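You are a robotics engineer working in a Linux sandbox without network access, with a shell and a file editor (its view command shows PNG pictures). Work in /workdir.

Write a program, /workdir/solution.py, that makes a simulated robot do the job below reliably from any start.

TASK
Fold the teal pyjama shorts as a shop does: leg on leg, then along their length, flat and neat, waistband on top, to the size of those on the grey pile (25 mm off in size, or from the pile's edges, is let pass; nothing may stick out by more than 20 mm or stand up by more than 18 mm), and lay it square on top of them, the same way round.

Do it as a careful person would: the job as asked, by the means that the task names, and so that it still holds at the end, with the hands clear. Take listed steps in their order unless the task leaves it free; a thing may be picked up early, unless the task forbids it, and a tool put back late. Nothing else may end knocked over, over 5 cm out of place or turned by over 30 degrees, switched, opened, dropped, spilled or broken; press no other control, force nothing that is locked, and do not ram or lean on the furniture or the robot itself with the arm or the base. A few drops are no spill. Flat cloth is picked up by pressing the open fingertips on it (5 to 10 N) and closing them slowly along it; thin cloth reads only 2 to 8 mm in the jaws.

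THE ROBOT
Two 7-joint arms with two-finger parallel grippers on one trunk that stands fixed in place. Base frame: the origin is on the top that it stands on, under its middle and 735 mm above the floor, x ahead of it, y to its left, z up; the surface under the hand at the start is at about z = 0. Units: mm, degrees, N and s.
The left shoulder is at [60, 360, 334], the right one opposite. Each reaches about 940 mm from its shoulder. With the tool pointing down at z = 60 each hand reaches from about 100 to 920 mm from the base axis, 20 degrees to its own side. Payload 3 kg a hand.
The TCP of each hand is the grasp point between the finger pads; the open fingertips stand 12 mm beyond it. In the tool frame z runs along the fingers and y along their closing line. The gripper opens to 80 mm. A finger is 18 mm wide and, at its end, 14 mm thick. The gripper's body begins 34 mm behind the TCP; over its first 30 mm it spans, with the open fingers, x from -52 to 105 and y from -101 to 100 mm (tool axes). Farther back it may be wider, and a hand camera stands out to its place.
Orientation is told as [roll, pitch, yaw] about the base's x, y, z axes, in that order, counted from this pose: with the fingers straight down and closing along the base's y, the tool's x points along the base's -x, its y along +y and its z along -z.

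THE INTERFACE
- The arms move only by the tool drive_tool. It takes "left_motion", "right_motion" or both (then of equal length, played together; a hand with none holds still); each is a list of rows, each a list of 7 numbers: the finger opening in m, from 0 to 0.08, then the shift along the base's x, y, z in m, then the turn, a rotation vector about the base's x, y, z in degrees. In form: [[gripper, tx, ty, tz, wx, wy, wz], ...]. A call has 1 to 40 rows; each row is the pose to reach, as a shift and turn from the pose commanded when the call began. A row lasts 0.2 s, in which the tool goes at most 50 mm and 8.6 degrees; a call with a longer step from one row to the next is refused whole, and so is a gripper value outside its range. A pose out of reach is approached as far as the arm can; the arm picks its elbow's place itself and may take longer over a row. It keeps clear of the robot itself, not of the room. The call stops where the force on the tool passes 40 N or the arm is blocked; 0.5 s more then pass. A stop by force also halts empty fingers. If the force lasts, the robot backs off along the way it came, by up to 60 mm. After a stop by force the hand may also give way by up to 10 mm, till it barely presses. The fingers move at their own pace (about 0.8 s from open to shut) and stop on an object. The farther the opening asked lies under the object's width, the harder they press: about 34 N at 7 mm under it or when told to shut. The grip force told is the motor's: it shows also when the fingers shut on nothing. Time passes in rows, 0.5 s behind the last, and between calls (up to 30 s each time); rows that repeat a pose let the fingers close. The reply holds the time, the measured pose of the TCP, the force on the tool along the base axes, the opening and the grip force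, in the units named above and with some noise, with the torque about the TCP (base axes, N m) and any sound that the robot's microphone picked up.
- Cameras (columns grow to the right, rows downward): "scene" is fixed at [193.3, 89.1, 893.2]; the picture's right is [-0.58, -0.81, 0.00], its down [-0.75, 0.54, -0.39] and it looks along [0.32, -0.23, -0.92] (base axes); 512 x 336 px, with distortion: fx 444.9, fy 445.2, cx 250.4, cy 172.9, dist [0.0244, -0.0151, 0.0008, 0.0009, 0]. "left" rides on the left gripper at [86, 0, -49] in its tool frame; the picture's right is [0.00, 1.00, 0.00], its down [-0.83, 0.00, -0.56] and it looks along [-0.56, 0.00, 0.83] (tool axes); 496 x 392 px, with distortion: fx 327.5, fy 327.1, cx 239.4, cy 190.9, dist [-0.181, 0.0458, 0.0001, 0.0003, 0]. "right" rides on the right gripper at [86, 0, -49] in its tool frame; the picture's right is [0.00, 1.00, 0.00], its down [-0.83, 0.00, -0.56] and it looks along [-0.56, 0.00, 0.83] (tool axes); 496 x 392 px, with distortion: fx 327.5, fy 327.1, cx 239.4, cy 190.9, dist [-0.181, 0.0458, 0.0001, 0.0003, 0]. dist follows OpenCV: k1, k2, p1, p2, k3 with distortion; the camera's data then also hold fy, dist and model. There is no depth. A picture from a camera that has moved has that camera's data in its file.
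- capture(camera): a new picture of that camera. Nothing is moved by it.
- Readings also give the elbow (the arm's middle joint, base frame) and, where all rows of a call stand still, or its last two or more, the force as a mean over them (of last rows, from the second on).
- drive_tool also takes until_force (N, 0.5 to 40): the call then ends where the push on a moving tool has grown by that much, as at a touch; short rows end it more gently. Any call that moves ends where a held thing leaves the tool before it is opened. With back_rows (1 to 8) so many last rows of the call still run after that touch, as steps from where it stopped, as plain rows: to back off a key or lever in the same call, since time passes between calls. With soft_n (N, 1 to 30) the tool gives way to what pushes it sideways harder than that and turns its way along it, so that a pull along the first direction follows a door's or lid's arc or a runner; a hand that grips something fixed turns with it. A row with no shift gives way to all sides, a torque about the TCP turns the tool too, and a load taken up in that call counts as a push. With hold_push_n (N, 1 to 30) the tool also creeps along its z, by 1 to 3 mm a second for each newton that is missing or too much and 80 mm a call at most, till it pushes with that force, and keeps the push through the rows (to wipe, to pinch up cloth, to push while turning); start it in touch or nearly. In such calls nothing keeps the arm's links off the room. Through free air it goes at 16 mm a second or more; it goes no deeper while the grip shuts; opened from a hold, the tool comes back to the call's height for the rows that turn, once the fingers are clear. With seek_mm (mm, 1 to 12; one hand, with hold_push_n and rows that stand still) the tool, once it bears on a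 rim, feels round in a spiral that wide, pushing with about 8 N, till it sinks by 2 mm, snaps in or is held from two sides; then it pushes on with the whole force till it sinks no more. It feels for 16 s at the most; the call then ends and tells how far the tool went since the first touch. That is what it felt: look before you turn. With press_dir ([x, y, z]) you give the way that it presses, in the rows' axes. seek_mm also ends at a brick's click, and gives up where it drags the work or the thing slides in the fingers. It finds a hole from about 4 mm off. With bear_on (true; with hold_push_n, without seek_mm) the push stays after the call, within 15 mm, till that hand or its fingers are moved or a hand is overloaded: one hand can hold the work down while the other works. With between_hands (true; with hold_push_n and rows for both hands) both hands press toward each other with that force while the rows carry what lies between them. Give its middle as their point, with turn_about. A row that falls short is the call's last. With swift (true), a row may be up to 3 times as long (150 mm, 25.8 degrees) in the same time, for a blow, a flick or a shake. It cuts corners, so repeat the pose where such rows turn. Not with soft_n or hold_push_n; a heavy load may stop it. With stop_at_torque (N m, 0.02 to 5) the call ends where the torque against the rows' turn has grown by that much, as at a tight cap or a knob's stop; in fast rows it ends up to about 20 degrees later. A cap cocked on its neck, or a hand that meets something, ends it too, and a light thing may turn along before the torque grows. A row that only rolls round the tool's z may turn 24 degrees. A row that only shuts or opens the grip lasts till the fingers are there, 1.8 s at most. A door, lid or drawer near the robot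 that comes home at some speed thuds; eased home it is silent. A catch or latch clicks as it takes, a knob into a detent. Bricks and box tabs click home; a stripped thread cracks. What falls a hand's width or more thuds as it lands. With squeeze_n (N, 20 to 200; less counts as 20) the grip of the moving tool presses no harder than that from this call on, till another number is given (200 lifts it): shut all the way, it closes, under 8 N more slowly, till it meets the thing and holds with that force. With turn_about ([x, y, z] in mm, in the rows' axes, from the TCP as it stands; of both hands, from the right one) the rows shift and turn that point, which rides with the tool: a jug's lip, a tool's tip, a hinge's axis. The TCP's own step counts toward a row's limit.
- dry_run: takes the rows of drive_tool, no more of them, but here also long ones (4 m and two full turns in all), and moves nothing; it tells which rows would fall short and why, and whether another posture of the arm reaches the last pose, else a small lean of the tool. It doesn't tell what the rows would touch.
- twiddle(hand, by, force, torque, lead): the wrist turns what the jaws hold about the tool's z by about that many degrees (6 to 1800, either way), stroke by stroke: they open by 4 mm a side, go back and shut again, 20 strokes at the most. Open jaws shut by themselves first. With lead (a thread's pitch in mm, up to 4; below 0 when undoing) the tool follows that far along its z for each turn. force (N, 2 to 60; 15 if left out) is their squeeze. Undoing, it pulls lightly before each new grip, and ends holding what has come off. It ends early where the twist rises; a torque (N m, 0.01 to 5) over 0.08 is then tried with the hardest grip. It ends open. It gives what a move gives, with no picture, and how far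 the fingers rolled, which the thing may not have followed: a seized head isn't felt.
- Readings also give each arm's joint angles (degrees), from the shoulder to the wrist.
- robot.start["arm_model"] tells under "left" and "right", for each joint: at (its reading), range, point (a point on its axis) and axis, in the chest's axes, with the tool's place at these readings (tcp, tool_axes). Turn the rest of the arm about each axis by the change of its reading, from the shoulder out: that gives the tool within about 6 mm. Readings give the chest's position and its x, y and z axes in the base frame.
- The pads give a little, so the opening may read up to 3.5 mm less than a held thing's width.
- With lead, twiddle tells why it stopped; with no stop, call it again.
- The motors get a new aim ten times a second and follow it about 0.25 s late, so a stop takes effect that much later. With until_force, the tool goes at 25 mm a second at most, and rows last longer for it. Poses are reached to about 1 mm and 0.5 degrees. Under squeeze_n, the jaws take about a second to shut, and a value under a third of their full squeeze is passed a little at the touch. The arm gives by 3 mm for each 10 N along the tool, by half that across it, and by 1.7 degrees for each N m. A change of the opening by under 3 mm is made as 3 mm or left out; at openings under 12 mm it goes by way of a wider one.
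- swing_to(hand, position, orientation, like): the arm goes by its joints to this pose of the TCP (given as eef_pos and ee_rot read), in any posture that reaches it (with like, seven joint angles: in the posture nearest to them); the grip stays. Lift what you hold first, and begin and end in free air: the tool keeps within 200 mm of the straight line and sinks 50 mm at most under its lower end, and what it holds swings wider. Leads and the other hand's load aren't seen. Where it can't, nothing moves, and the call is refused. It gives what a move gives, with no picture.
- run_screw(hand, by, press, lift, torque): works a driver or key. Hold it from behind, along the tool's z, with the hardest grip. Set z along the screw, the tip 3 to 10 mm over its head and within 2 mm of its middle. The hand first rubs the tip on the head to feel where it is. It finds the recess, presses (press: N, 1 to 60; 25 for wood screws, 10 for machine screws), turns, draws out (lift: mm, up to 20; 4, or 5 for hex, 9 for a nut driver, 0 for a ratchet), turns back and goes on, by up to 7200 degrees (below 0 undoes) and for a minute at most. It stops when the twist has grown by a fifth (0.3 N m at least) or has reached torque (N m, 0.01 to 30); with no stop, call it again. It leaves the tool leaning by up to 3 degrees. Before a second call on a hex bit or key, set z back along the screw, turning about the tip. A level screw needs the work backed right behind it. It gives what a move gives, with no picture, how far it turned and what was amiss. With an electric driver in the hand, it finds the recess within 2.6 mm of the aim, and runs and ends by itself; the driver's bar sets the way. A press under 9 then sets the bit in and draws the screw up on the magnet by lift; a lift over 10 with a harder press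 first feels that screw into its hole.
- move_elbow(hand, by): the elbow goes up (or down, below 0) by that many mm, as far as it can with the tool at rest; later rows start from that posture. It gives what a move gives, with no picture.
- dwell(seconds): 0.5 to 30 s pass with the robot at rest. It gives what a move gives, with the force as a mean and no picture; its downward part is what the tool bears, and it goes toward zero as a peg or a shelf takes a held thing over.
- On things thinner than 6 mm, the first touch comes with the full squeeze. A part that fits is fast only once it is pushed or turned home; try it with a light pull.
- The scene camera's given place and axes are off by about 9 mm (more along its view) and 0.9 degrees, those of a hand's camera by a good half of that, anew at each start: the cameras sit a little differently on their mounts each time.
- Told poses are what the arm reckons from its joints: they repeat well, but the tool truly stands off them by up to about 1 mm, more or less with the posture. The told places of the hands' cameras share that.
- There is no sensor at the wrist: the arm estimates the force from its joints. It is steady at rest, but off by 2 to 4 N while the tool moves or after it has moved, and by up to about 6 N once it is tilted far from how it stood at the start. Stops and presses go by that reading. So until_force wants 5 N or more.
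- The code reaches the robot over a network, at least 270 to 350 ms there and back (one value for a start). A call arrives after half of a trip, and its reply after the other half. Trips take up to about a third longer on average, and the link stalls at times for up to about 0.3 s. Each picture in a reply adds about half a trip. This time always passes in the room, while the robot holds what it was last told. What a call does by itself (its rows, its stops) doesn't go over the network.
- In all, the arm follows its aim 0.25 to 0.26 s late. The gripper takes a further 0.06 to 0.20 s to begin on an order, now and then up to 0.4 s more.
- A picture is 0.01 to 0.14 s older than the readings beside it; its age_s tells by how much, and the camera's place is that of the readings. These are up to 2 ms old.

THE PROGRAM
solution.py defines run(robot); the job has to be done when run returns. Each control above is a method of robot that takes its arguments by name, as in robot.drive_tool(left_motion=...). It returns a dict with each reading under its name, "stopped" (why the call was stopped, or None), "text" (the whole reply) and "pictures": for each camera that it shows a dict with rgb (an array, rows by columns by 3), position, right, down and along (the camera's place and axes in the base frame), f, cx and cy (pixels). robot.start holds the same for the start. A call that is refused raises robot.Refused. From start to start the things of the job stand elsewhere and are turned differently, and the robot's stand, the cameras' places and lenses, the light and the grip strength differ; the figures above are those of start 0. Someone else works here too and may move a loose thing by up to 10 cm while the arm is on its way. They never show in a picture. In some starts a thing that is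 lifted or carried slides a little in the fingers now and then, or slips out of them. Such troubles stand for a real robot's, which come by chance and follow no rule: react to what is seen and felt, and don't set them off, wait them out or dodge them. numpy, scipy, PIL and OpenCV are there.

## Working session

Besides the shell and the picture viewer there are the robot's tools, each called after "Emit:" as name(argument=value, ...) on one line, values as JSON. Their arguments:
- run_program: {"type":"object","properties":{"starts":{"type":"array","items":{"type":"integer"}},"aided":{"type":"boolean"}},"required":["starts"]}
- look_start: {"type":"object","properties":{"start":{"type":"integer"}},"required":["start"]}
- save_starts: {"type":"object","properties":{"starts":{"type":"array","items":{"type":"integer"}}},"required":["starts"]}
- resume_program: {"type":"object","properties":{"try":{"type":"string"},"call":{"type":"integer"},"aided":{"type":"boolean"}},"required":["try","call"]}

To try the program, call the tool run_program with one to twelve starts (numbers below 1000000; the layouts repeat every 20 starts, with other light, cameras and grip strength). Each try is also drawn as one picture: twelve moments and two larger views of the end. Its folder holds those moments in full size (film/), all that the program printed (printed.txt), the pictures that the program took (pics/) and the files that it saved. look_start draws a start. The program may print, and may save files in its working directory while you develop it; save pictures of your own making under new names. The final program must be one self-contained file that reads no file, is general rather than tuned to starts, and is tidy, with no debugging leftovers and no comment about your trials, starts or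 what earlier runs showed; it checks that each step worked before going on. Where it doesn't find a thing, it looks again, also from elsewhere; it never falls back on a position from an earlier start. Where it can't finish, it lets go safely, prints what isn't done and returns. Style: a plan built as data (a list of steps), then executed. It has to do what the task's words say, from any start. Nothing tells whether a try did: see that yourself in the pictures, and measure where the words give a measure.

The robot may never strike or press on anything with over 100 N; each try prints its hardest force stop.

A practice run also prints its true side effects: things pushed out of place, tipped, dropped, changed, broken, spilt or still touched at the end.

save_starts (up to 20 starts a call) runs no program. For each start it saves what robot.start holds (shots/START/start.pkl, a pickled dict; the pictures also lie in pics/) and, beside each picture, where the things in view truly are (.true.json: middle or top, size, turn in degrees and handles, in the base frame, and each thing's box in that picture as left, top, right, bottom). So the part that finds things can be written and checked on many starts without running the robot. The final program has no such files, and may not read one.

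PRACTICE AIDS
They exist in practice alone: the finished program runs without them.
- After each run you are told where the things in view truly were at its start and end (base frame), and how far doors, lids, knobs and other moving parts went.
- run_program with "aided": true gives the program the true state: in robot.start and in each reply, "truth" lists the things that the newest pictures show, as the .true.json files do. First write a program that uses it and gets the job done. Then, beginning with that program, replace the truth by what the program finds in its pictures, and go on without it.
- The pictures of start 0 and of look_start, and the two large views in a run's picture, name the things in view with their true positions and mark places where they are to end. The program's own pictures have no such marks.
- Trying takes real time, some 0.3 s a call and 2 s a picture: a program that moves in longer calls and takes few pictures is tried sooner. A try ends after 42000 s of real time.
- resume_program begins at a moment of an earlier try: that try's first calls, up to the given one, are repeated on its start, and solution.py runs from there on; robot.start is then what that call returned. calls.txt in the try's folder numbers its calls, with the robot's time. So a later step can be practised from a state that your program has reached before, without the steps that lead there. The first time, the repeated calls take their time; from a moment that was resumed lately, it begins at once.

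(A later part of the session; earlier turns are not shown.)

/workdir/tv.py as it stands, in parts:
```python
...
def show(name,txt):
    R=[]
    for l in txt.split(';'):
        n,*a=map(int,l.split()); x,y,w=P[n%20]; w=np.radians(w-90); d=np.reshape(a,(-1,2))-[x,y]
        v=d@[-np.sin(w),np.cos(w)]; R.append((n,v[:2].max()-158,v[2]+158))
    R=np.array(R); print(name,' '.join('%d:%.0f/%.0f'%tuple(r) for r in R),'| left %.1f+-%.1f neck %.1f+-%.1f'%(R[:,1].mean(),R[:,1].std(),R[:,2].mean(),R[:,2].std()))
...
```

Emit:
run_program(starts=[200,201,202,203,204,206,208,209,211,215,216,219])

```text
start 200: the program ran to its end; ended at 321 s after 184 calls; force stops 0; side effects: none; picture: runs/073_start200/film.png
truly, at the start (base frame, mm): teal pyjama shorts middle [464.0, -69.0, 10.0], its own corners (two of the hem, then the upper outer ends) [[696.0, -391.0, 13.0], [708.0, 244.0, 13.0], [227.0, 135.0, 14.0], [219.0, -258.0, 18.0]], the middle of its top edge [222.0, -64.0, 9.0], 100% lying open; pressing board middle [462.0, -69.0, 4.0], turned 89.0 degrees; folded grey shorts middle [507.0, 490.0, 24.0], turned 97.0 degrees; folded grey shorts middle [514.0, 488.0, 8.0], turned 95.0 degrees
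truly, at the end (base frame, mm): teal pyjama shorts middle [521.0, 471.0, 40.0], its own corners (two of the hem, then the upper outer ends) [[445.0, 642.0, 35.0], [429.0, 631.0, 41.0], [363.0, 497.0, 33.0], [369.0, 516.0, 41.0]], the middle of its top edge [392.0, 320.0, 45.0], 33% lying open; pressing board middle [462.0, -69.0, 4.0], turned 89.0 degrees; folded grey shorts middle [507.0, 490.0, 24.0], turned 97.0 degrees; folded grey shorts middle [514.0, 488.0, 8.0], turned 95.0 degrees
The highest place stands up by 9 mm.
Off the pile's near, right, far and left edge: -5, -1, 8, 3 mm. Off its length and width: 12, 3 mm. Sticking out: 15 mm.
The shorts lie folded on the pile.

start 201: the program ran to its end; ended at 328 s after 190 calls; force stops 0; side effects: none; picture: runs/073_start201/film.png
truly, at the start (base frame, mm): teal pyjama shorts middle [448.0, -98.0, 10.0], its own corners (two of the hem, then the upper outer ends) [[686.0, -416.0, 13.0], [686.0, 219.0, 13.0], [207.0, 101.0, 14.0], [207.0, -293.0, 18.0]], the middle of its top edge [206.0, -98.0, 9.0], 100% lying open; pressing board middle [446.0, -98.0, 4.0], turned 90.0 degrees; folded grey shorts middle [482.0, 442.0, 24.0], turned 85.0 degrees; folded grey shorts middle [489.0, 436.0, 8.0], turned 82.0 degrees
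truly, at the end (base frame, mm): teal pyjama shorts middle [493.0, 422.0, 41.0], its own corners (two of the hem, then the upper outer ends) [[442.0, 596.0, 34.0], [434.0, 597.0, 44.0], [353.0, 491.0, 34.0], [358.0, 494.0, 45.0]], the middle of its top edge [334.0, 298.0, 42.0], 31% lying open; pressing board middle [446.0, -98.0, 4.0], turned 90.0 degrees; folded grey shorts middle [482.0, 442.0, 24.0], turned 85.0 degrees; folded grey shorts middle [489.0, 436.0, 8.0], turned 82.0 degrees
The highest place stands up by 8 mm.
Off the pile's near, right, far and left edge: 3, 2, 1, -1 mm. Off its length and width: -1, -3 mm. Sticking out: 12 mm.
The shorts lie folded on the pile.

start 202: the program ran to its end; ended at 323 s after 191 calls; force stops 0; side effects: none; picture: runs/073_start202/film.png
truly, at the start (base frame, mm): teal pyjama shorts middle [444.0, -61.0, 10.0], its own corners (two of the hem, then the upper outer ends) [[706.0, -359.0, 13.0], [656.0, 274.0, 13.0], [188.0, 118.0, 14.0], [219.0, -274.0, 18.0]], the middle of its top edge [203.0, -80.0, 9.0], 100% lying open; pressing board middle [442.0, -61.0, 4.0], turned 94.0 degrees; folded grey shorts middle [494.0, 517.0, 24.0], turned 98.0 degrees; folded grey shorts middle [501.0, 514.0, 8.0], turned 95.0 degrees
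truly, at the end (base frame, mm): teal pyjama shorts middle [512.0, 499.0, 41.0], its own corners (two of the hem, then the upper outer ends) [[447.0, 656.0, 33.0], [417.0, 663.0, 32.0], [356.0, 535.0, 34.0], [361.0, 537.0, 48.0]], the middle of its top edge [382.0, 341.0, 43.0], 32% lying open; pressing board middle [442.0, -61.0, 4.0], turned 94.0 degrees; folded grey shorts middle [494.0, 517.0, 24.0], turned 98.0 degrees; folded grey shorts middle [501.0, 514.0, 8.0], turned 95.0 degrees
The highest place stands up by 12 mm.
Off the pile's near, right, far and left edge: 2, 3, 9, 3 mm. Off its length and width: 7, 0 mm. Sticking out: 14 mm.
The shorts lie folded on the pile.

start 203: the program ran to its end; ended at 330 s after 187 calls; force stops 0; side effects: none; picture: runs/073_start203/film.png
truly, at the start (base frame, mm): teal pyjama shorts middle [416.0, -34.0, 10.0], its own corners (two of the hem, then the upper outer ends) [[656.0, -350.0, 13.0], [652.0, 284.0, 13.0], [173.0, 163.0, 14.0], [176.0, -231.0, 18.0]], the middle of its top edge [174.0, -36.0, 9.0], 100% lying open; folded grey shorts middle [467.0, 507.0, 24.0], turned 98.0 degrees; folded grey shorts middle [473.0, 504.0, 8.0], turned 96.0 degrees; pressing board middle [414.0, -34.0, 4.0], turned 90.0 degrees
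truly, at the end (base frame, mm): teal pyjama shorts middle [484.0, 489.0, 41.0], its own corners (two of the hem, then the upper outer ends) [[407.0, 648.0, 34.0], [384.0, 649.0, 40.0], [329.0, 522.0, 34.0], [331.0, 523.0, 47.0]], the middle of its top edge [357.0, 330.0, 42.0], 32% lying open; pressing board middle [414.0, -34.0, 4.0], turned 90.0 degrees; folded grey shorts middle [467.0, 507.0, 24.0], turned 98.0 degrees; folded grey shorts middle [473.0, 504.0, 8.0], turned 96.0 degrees
The highest place stands up by 8 mm.
Off the pile's near, right, far and left edge: 2, 2, 5, -2 mm. Off its length and width: 3, -3 mm. Sticking out: 13 mm.
The shorts lie folded on the pile.

start 204: the program ran to its end; ended at 335 s after 184 calls; force stops 0; side effects: none; picture: runs/073_start204/film.png
truly, at the start (base frame, mm): teal pyjama shorts middle [428.0, -50.0, 10.0], its own corners (two of the hem, then the upper outer ends) [[658.0, -372.0, 13.0], [673.0, 262.0, 13.0], [191.0, 154.0, 14.0], [182.0, -239.0, 18.0]], the middle of its top edge [186.0, -44.0, 9.0], 100% lying open; folded grey shorts middle [517.0, 492.0, 24.0], turned 89.0 degrees; folded grey shorts middle [526.0, 491.0, 8.0], turned 86.0 degrees; pressing board middle [426.0, -50.0, 4.0], turned 89.0 degrees
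truly, at the end (base frame, mm): teal pyjama shorts middle [527.0, 474.0, 41.0], its own corners (two of the hem, then the upper outer ends) [[470.0, 647.0, 34.0], [438.0, 642.0, 35.0], [388.0, 534.0, 33.0], [384.0, 538.0, 46.0]], the middle of its top edge [378.0, 341.0, 42.0], 32% lying open; pressing board middle [426.0, -50.0, 4.0], turned 89.0 degrees; folded grey shorts middle [517.0, 492.0, 24.0], turned 89.0 degrees; folded grey shorts middle [526.0, 491.0, 8.0], turned 86.0 degrees
The highest place stands up by 9 mm.
Off the pile's near, right, far and left edge: 0, 3, 4, 0 mm. Off its length and width: 4, -3 mm. Sticking out: 29 mm.
Stopped: the shorts don't match the pile's edges. Not done: make sure that they lie square.

start 206: the program ran to its end; ended at 333 s after 191 calls; force stops 0; side effects: none; picture: runs/073_start206/film.png
truly, at the start (base frame, mm): teal pyjama shorts middle [462.0, -20.0, 10.0], its own corners (two of the hem, then the upper outer ends) [[700.0, -337.0, 13.0], [700.0, 297.0, 13.0], [220.0, 178.0, 14.0], [221.0, -215.0, 18.0]], the middle of its top edge [220.0, -20.0, 9.0], 100% lying open; pressing board middle [460.0, -20.0, 4.0], turned 90.0 degrees; folded grey shorts middle [496.0, 523.0, 24.0], turned 89.0 degrees; folded grey shorts middle [504.0, 523.0, 8.0], turned 87.0 degrees
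truly, at the end (base frame, mm): teal pyjama shorts middle [507.0, 506.0, 40.0], its own corners (two of the hem, then the upper outer ends) [[445.0, 656.0, 33.0], [438.0, 680.0, 28.0], [361.0, 576.0, 33.0], [363.0, 568.0, 48.0]], the middle of its top edge [349.0, 378.0, 37.0], 31% lying open; pressing board middle [460.0, -20.0, 4.0], turned 90.0 degrees; folded grey shorts middle [496.0, 523.0, 24.0], turned 89.0 degrees; folded grey shorts middle [504.0, 523.0, 8.0], turned 87.0 degrees
The highest place stands up by 8 mm.
Off the pile's near, right, far and left edge: -4, 8, 3, 0 mm. Off its length and width: 7, -8 mm. Sticking out: 13 mm.
The shorts lie folded on the pile.

start 208: the program ran to its end; ended at 338 s after 186 calls; force stops 2, the hardest at 42 N; side effects: none; picture: runs/073_start208/film.png
truly, at the start (base frame, mm): teal pyjama shorts middle [431.0, -106.0, 10.0], its own corners (two of the hem, then the upper outer ends) [[663.0, -428.0, 13.0], [676.0, 206.0, 13.0], [194.0, 97.0, 14.0], [187.0, -296.0, 18.0]], the middle of its top edge [190.0, -102.0, 9.0], 100% lying open; pressing board middle [430.0, -106.0, 4.0], turned 89.0 degrees
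truly, at the end (base frame, mm): teal pyjama shorts middle [529.0, 434.0, 40.0], its own corners (two of the hem, then the upper outer ends) [[477.0, 603.0, 33.0], [454.0, 604.0, 44.0], [375.0, 488.0, 33.0], [388.0, 505.0, 40.0]], the middle of its top edge [378.0, 308.0, 46.0], 33% lying open; pressing board middle [430.0, -106.0, 4.0], turned 89.0 degrees; folded grey shorts middle [518.0, 451.0, 24.0], turned 89.0 degrees; folded grey shorts middle [526.0, 450.0, 8.0], turned 86.0 degrees
The highest place stands up by 7 mm.
Off the pile's near, right, far and left edge: -6, 7, 7, -1 mm. Off its length and width: 13, -8 mm. Sticking out: 16 mm.
The shorts lie folded on the pile.

start 209: the program ran to its end; ended at 306 s after 185 calls; force stops 0; side effects: none; picture: runs/073_start209/film.png
truly, at the start (base frame, mm): teal pyjama shorts middle [437.0, -50.0, 10.0], its own corners (two of the hem, then the upper outer ends) [[679.0, -364.0, 13.0], [671.0, 270.0, 13.0], [193.0, 146.0, 14.0], [199.0, -248.0, 18.0]], the middle of its top edge [195.0, -53.0, 9.0], 100% lying open; folded grey shorts middle [502.0, 503.0, 24.0], turned 98.0 degrees; folded grey shorts middle [508.0, 500.0, 8.0], turned 96.0 degrees; pressing board middle [435.0, -50.0, 4.0], turned 91.0 degrees
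truly, at the end (base frame, mm): teal pyjama shorts middle [520.0, 487.0, 40.0], its own corners (two of the hem, then the upper outer ends) [[439.0, 649.0, 33.0], [432.0, 650.0, 50.0], [364.0, 517.0, 33.0], [364.0, 530.0, 44.0]], the middle of its top edge [390.0, 335.0, 44.0], 32% lying open; pressing board middle [435.0, -50.0, 4.0], turned 91.0 degrees; folded grey shorts middle [502.0, 503.0, 24.0], turned 98.0 degrees; folded grey shorts middle [508.0, 500.0, 8.0], turned 96.0 degrees
The highest place stands up by 4 mm.
Off the pile's near, right, far and left edge: -1, 5, 7, 5 mm. Off its length and width: 8, 0 mm. Sticking out: 9 mm.
The shorts lie folded on the pile.

start 211: the program ran to its end; ended at 316 s after 187 calls; force stops 0; side effects: none; picture: runs/073_start211/film.png
truly, at the start (base frame, mm): teal pyjama shorts middle [463.0, -47.0, 10.0], its own corners (two of the hem, then the upper outer ends) [[711.0, -357.0, 13.0], [691.0, 277.0, 13.0], [215.0, 144.0, 14.0], [228.0, -250.0, 18.0]], the middle of its top edge [221.0, -55.0, 9.0], 100% lying open; folded grey shorts middle [517.0, 510.0, 24.0], turned 87.0 degrees; pressing board middle [461.0, -47.0, 4.0], turned 92.0 degrees; folded grey shorts middle [525.0, 507.0, 8.0], turned 84.0 degrees
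truly, at the end (base frame, mm): teal pyjama shorts middle [534.0, 489.0, 41.0], its own corners (two of the hem, then the upper outer ends) [[490.0, 671.0, 37.0], [467.0, 653.0, 34.0], [384.0, 548.0, 34.0], [389.0, 556.0, 45.0]], the middle of its top edge [378.0, 358.0, 45.0], 33% lying open; pressing board middle [461.0, -47.0, 4.0], turned 92.0 degrees; folded grey shorts middle [517.0, 510.0, 24.0], turned 87.0 degrees; folded grey shorts middle [525.0, 507.0, 8.0], turned 84.0 degrees
The highest place stands up by 8 mm.
Off the pile's near, right, far and left edge: 4, 0, 7, 7 mm. Off its length and width: 3, 7 mm. Sticking out: 10 mm.
The shorts lie folded on the pile.

start 215: the program ran to its end; ended at 322 s after 189 calls; force stops 0; side effects: none; picture: runs/073_start215/film.png
truly, at the start (base frame, mm): teal pyjama shorts middle [424.0, -37.0, 10.0], its own corners (two of the hem, then the upper outer ends) [[662.0, -354.0, 13.0], [662.0, 280.0, 13.0], [182.0, 161.0, 14.0], [183.0, -232.0, 18.0]], the middle of its top edge [182.0, -37.0, 9.0], 100% lying open; pressing board middle [422.0, -37.0, 4.0], turned 90.0 degrees; folded grey shorts middle [483.0, 513.0, 24.0], turned 94.0 degrees; folded grey shorts middle [490.0, 513.0, 8.0], turned 92.0 degrees
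truly, at the end (base frame, mm): teal pyjama shorts middle [499.0, 494.0, 40.0], its own corners (two of the hem, then the upper outer ends) [[415.0, 658.0, 33.0], [408.0, 654.0, 46.0], [349.0, 542.0, 34.0], [351.0, 546.0, 52.0]], the middle of its top edge [363.0, 349.0, 42.0], 31% lying open; pressing board middle [422.0, -37.0, 4.0], turned 90.0 degrees; folded grey shorts middle [483.0, 513.0, 24.0], turned 94.0 degrees; folded grey shorts middle [490.0, 513.0, 8.0], turned 92.0 degrees
The highest place stands up by 9 mm.
Off the pile's near, right, far and left edge: 1, 3, 2, -6 mm. Off its length and width: 1, -9 mm. Sticking out: 11 mm.
The shorts lie folded on the pile.

start 216: the program ran to its end; ended at 337 s after 192 calls; force stops 1, the hardest at 40 N; side effects: none; picture: runs/073_start216/film.png
truly, at the start (base frame, mm): teal pyjama shorts middle [453.0, -169.0, 10.0], its own corners (two of the hem, then the upper outer ends) [[705.0, -476.0, 13.0], [677.0, 158.0, 13.0], [203.0, 18.0, 14.0], [221.0, -375.0, 18.0]], the middle of its top edge [212.0, -180.0, 9.0], 100% lying open; pressing board middle [451.0, -169.0, 4.0], turned 93.0 degrees
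truly, at the end (base frame, mm): teal pyjama shorts middle [470.0, 385.0, 40.0], its own corners (two of the hem, then the upper outer ends) [[423.0, 554.0, 33.0], [406.0, 556.0, 43.0], [327.0, 455.0, 34.0], [329.0, 461.0, 48.0]], the middle of its top edge [309.0, 264.0, 45.0], 32% lying open; pressing board middle [451.0, -169.0, 4.0], turned 93.0 degrees; folded grey shorts middle [456.0, 402.0, 24.0], turned 86.0 degrees; folded grey shorts middle [464.0, 397.0, 8.0], turned 83.0 degrees
The highest place stands up by 5 mm.
Off the pile's near, right, far and left edge: 0, 8, 5, -3 mm. Off its length and width: 5, -11 mm. Sticking out: 12 mm.
The shorts lie folded on the pile.

start 219: the program ran to its end; ended at 326 s after 183 calls; force stops 0; side effects: none; picture: runs/073_start219/film.png
truly, at the start (base frame, mm): teal pyjama shorts middle [446.0, -43.0, 10.0], its own corners (two of the hem, then the upper outer ends) [[691.0, -355.0, 13.0], [677.0, 279.0, 13.0], [201.0, 150.0, 14.0], [210.0, -243.0, 18.0]], the middle of its top edge [205.0, -48.0, 9.0], 100% lying open; pressing board middle [444.0, -43.0, 4.0], turned 91.0 degrees; folded grey shorts middle [465.0, 494.0, 24.0], turned 84.0 degrees; folded grey shorts middle [472.0, 488.0, 8.0], turned 82.0 degrees
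truly, at the end (base frame, mm): teal pyjama shorts middle [480.0, 470.0, 41.0], its own corners (two of the hem, then the upper outer ends) [[440.0, 635.0, 34.0], [419.0, 644.0, 40.0], [333.0, 548.0, 34.0], [337.0, 544.0, 47.0]], the middle of its top edge [313.0, 353.0, 41.0], 32% lying open; pressing board middle [444.0, -43.0, 4.0], turned 91.0 degrees; folded grey shorts middle [465.0, 494.0, 24.0], turned 84.0 degrees; folded grey shorts middle [472.0, 488.0, 8.0], turned 82.0 degrees
The highest place stands up by 11 mm.
Off the pile's near, right, far and left edge: 0, 3, 12, -11 mm. Off its length and width: 11, -14 mm. Sticking out: 12 mm.
The shorts lie folded on the pile.
```

```bash
cd /workdir && cp solution.py src/solution_073.py; rm pics/m.png pics/m2.png; python3 fin2.py 073; python3 -c "
from tv import show
show('073','200 445 642 429 631 392 320;201 442 596 434 597 334 298;202 447 656 417 663 382 341;203 407 648 384 649 357 330;204 470 647 438 642 378 341;206 445 656 438 680 349 378;208 477 603 454 604 378 308;209 439 649 432 650 390 335;211 490 671 467 653 378 358;215 415 658 408 654 363 349;216 423 554 406 556 309 264;219 440 635 419 644 313 353')"; cmp solution.py runs/073_start219/solution.py && echo same; grep -nE "open\(|pickle|truth|TODO|debug" solution.py
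```

```text
200 size [278. 314.] edges [-5.  0.] [9. 3.] dsize [13.  3.] out 15 yaw 2.1
201 size [278. 311.] edges [3. 2.] [ 1. -0.] dsize [-1. -2.] out 11 yaw -0.9
202 size [277. 314.] edges [1. 3.] [9. 2.] dsize [ 8. -1.] out 14 yaw -1.0
203 size [277. 312.] edges [1. 2.] [ 5. -1.] dsize [ 4. -4.] out 13 yaw -0.6
204 size [276. 310.] edges [0. 7.] [6. 2.] dsize [ 6. -5.] out 29 yaw -0.7
206 size [276. 313.] edges [-5.  8.] [3. 0.] dsize [ 8. -8.] out 13 yaw -1.9
208 size [277. 310.] edges [-5.  7.] [ 7. -1.] dsize [12. -8.] out 16 yaw 1.8
209 size [277. 313.] edges [-1.  5.] [8. 5.] dsize [ 9. -0.] out 10 yaw -1.4
211 size [276. 312.] edges [4. 0.] [8. 7.] dsize [4. 6.] out 10 yaw 0.0
215 size [277. 312.] edges [2. 3.] [ 3. -6.] dsize [ 1. -9.] out 11 yaw -1.1
216 size [278. 312.] edges [1. 9.] [ 6. -2.] dsize [  5. -12.] out 11 yaw -1.2
219 size [277. 312.] edges [1. 3.] [ 12. -11.] dsize [ 11. -14.] out 13 yaw -0.5
073 200:0/3 201:-8/2 202:-3/-1 203:-6/-2 204:-4/5 206:-2/10 208:-6/13 209:-3/7 211:1/-1 215:-9/3 216:-8/10 219:-14/2 | left -4.9+-4.0 neck 4.2+-4.6
same
```

View /workdir/pics/m.png

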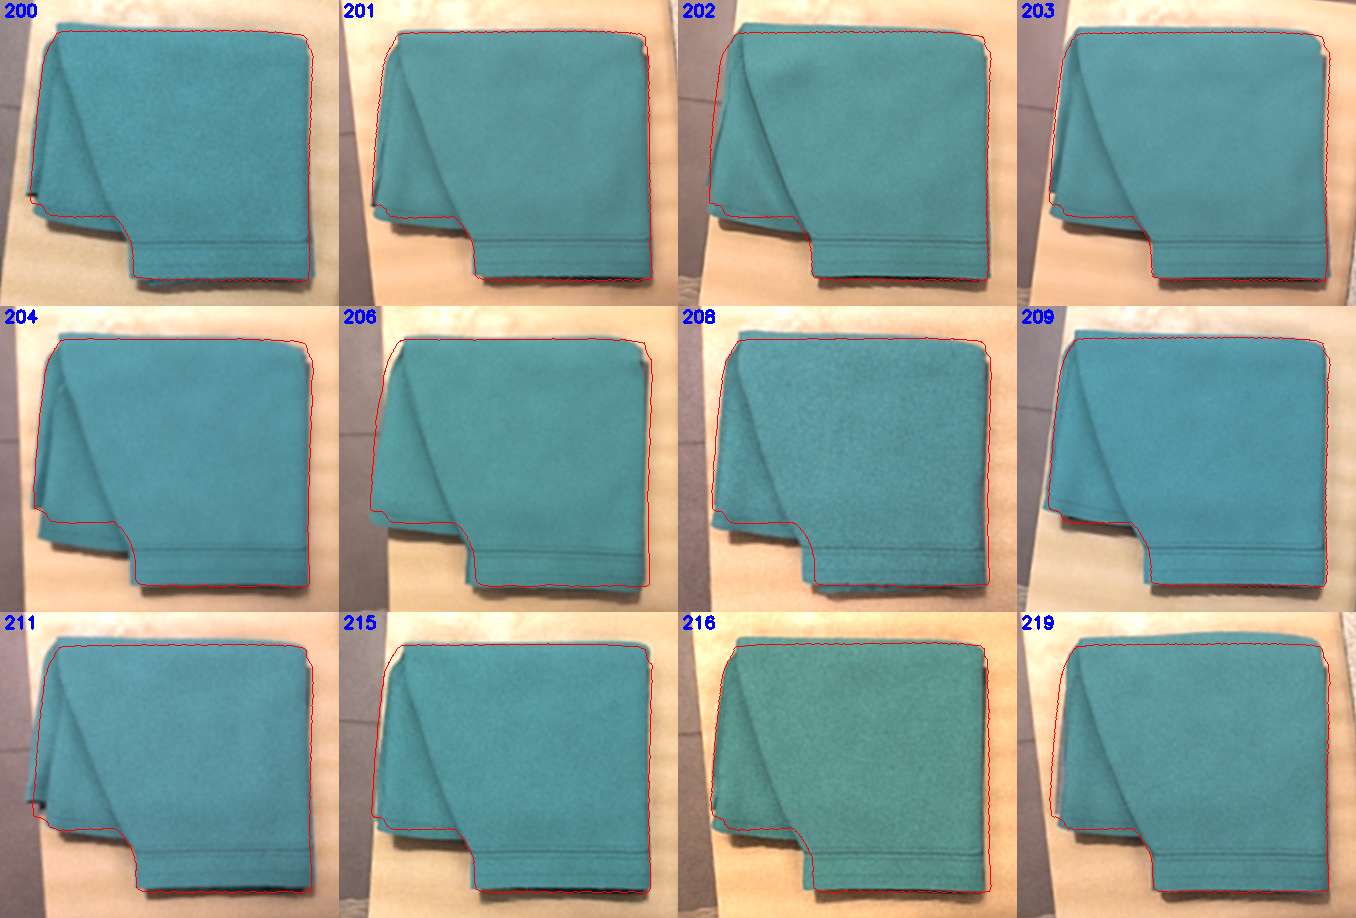

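View /workdir/pics/m2.png

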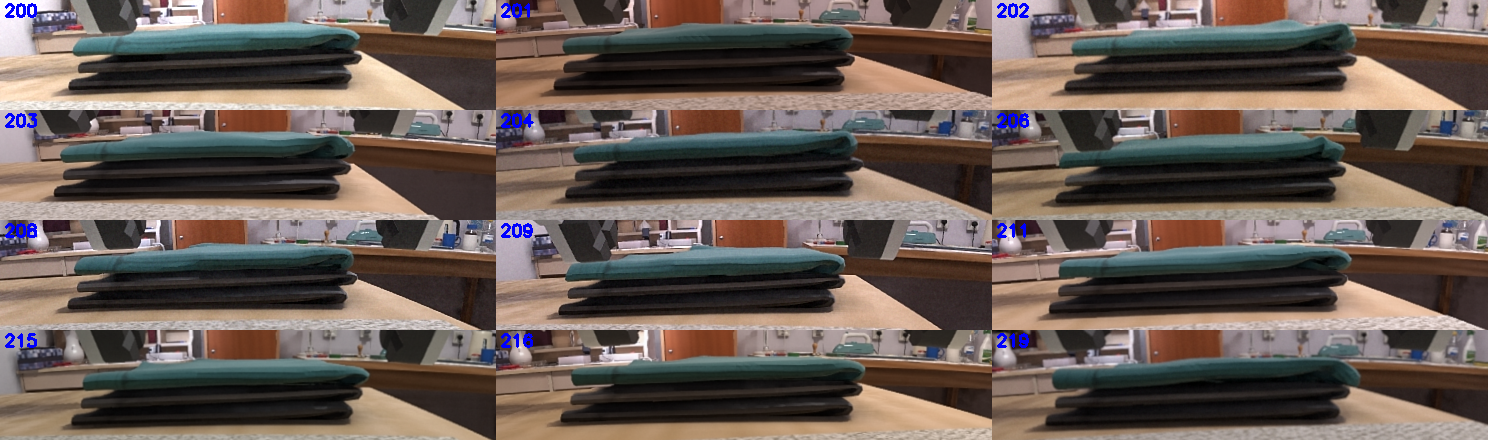

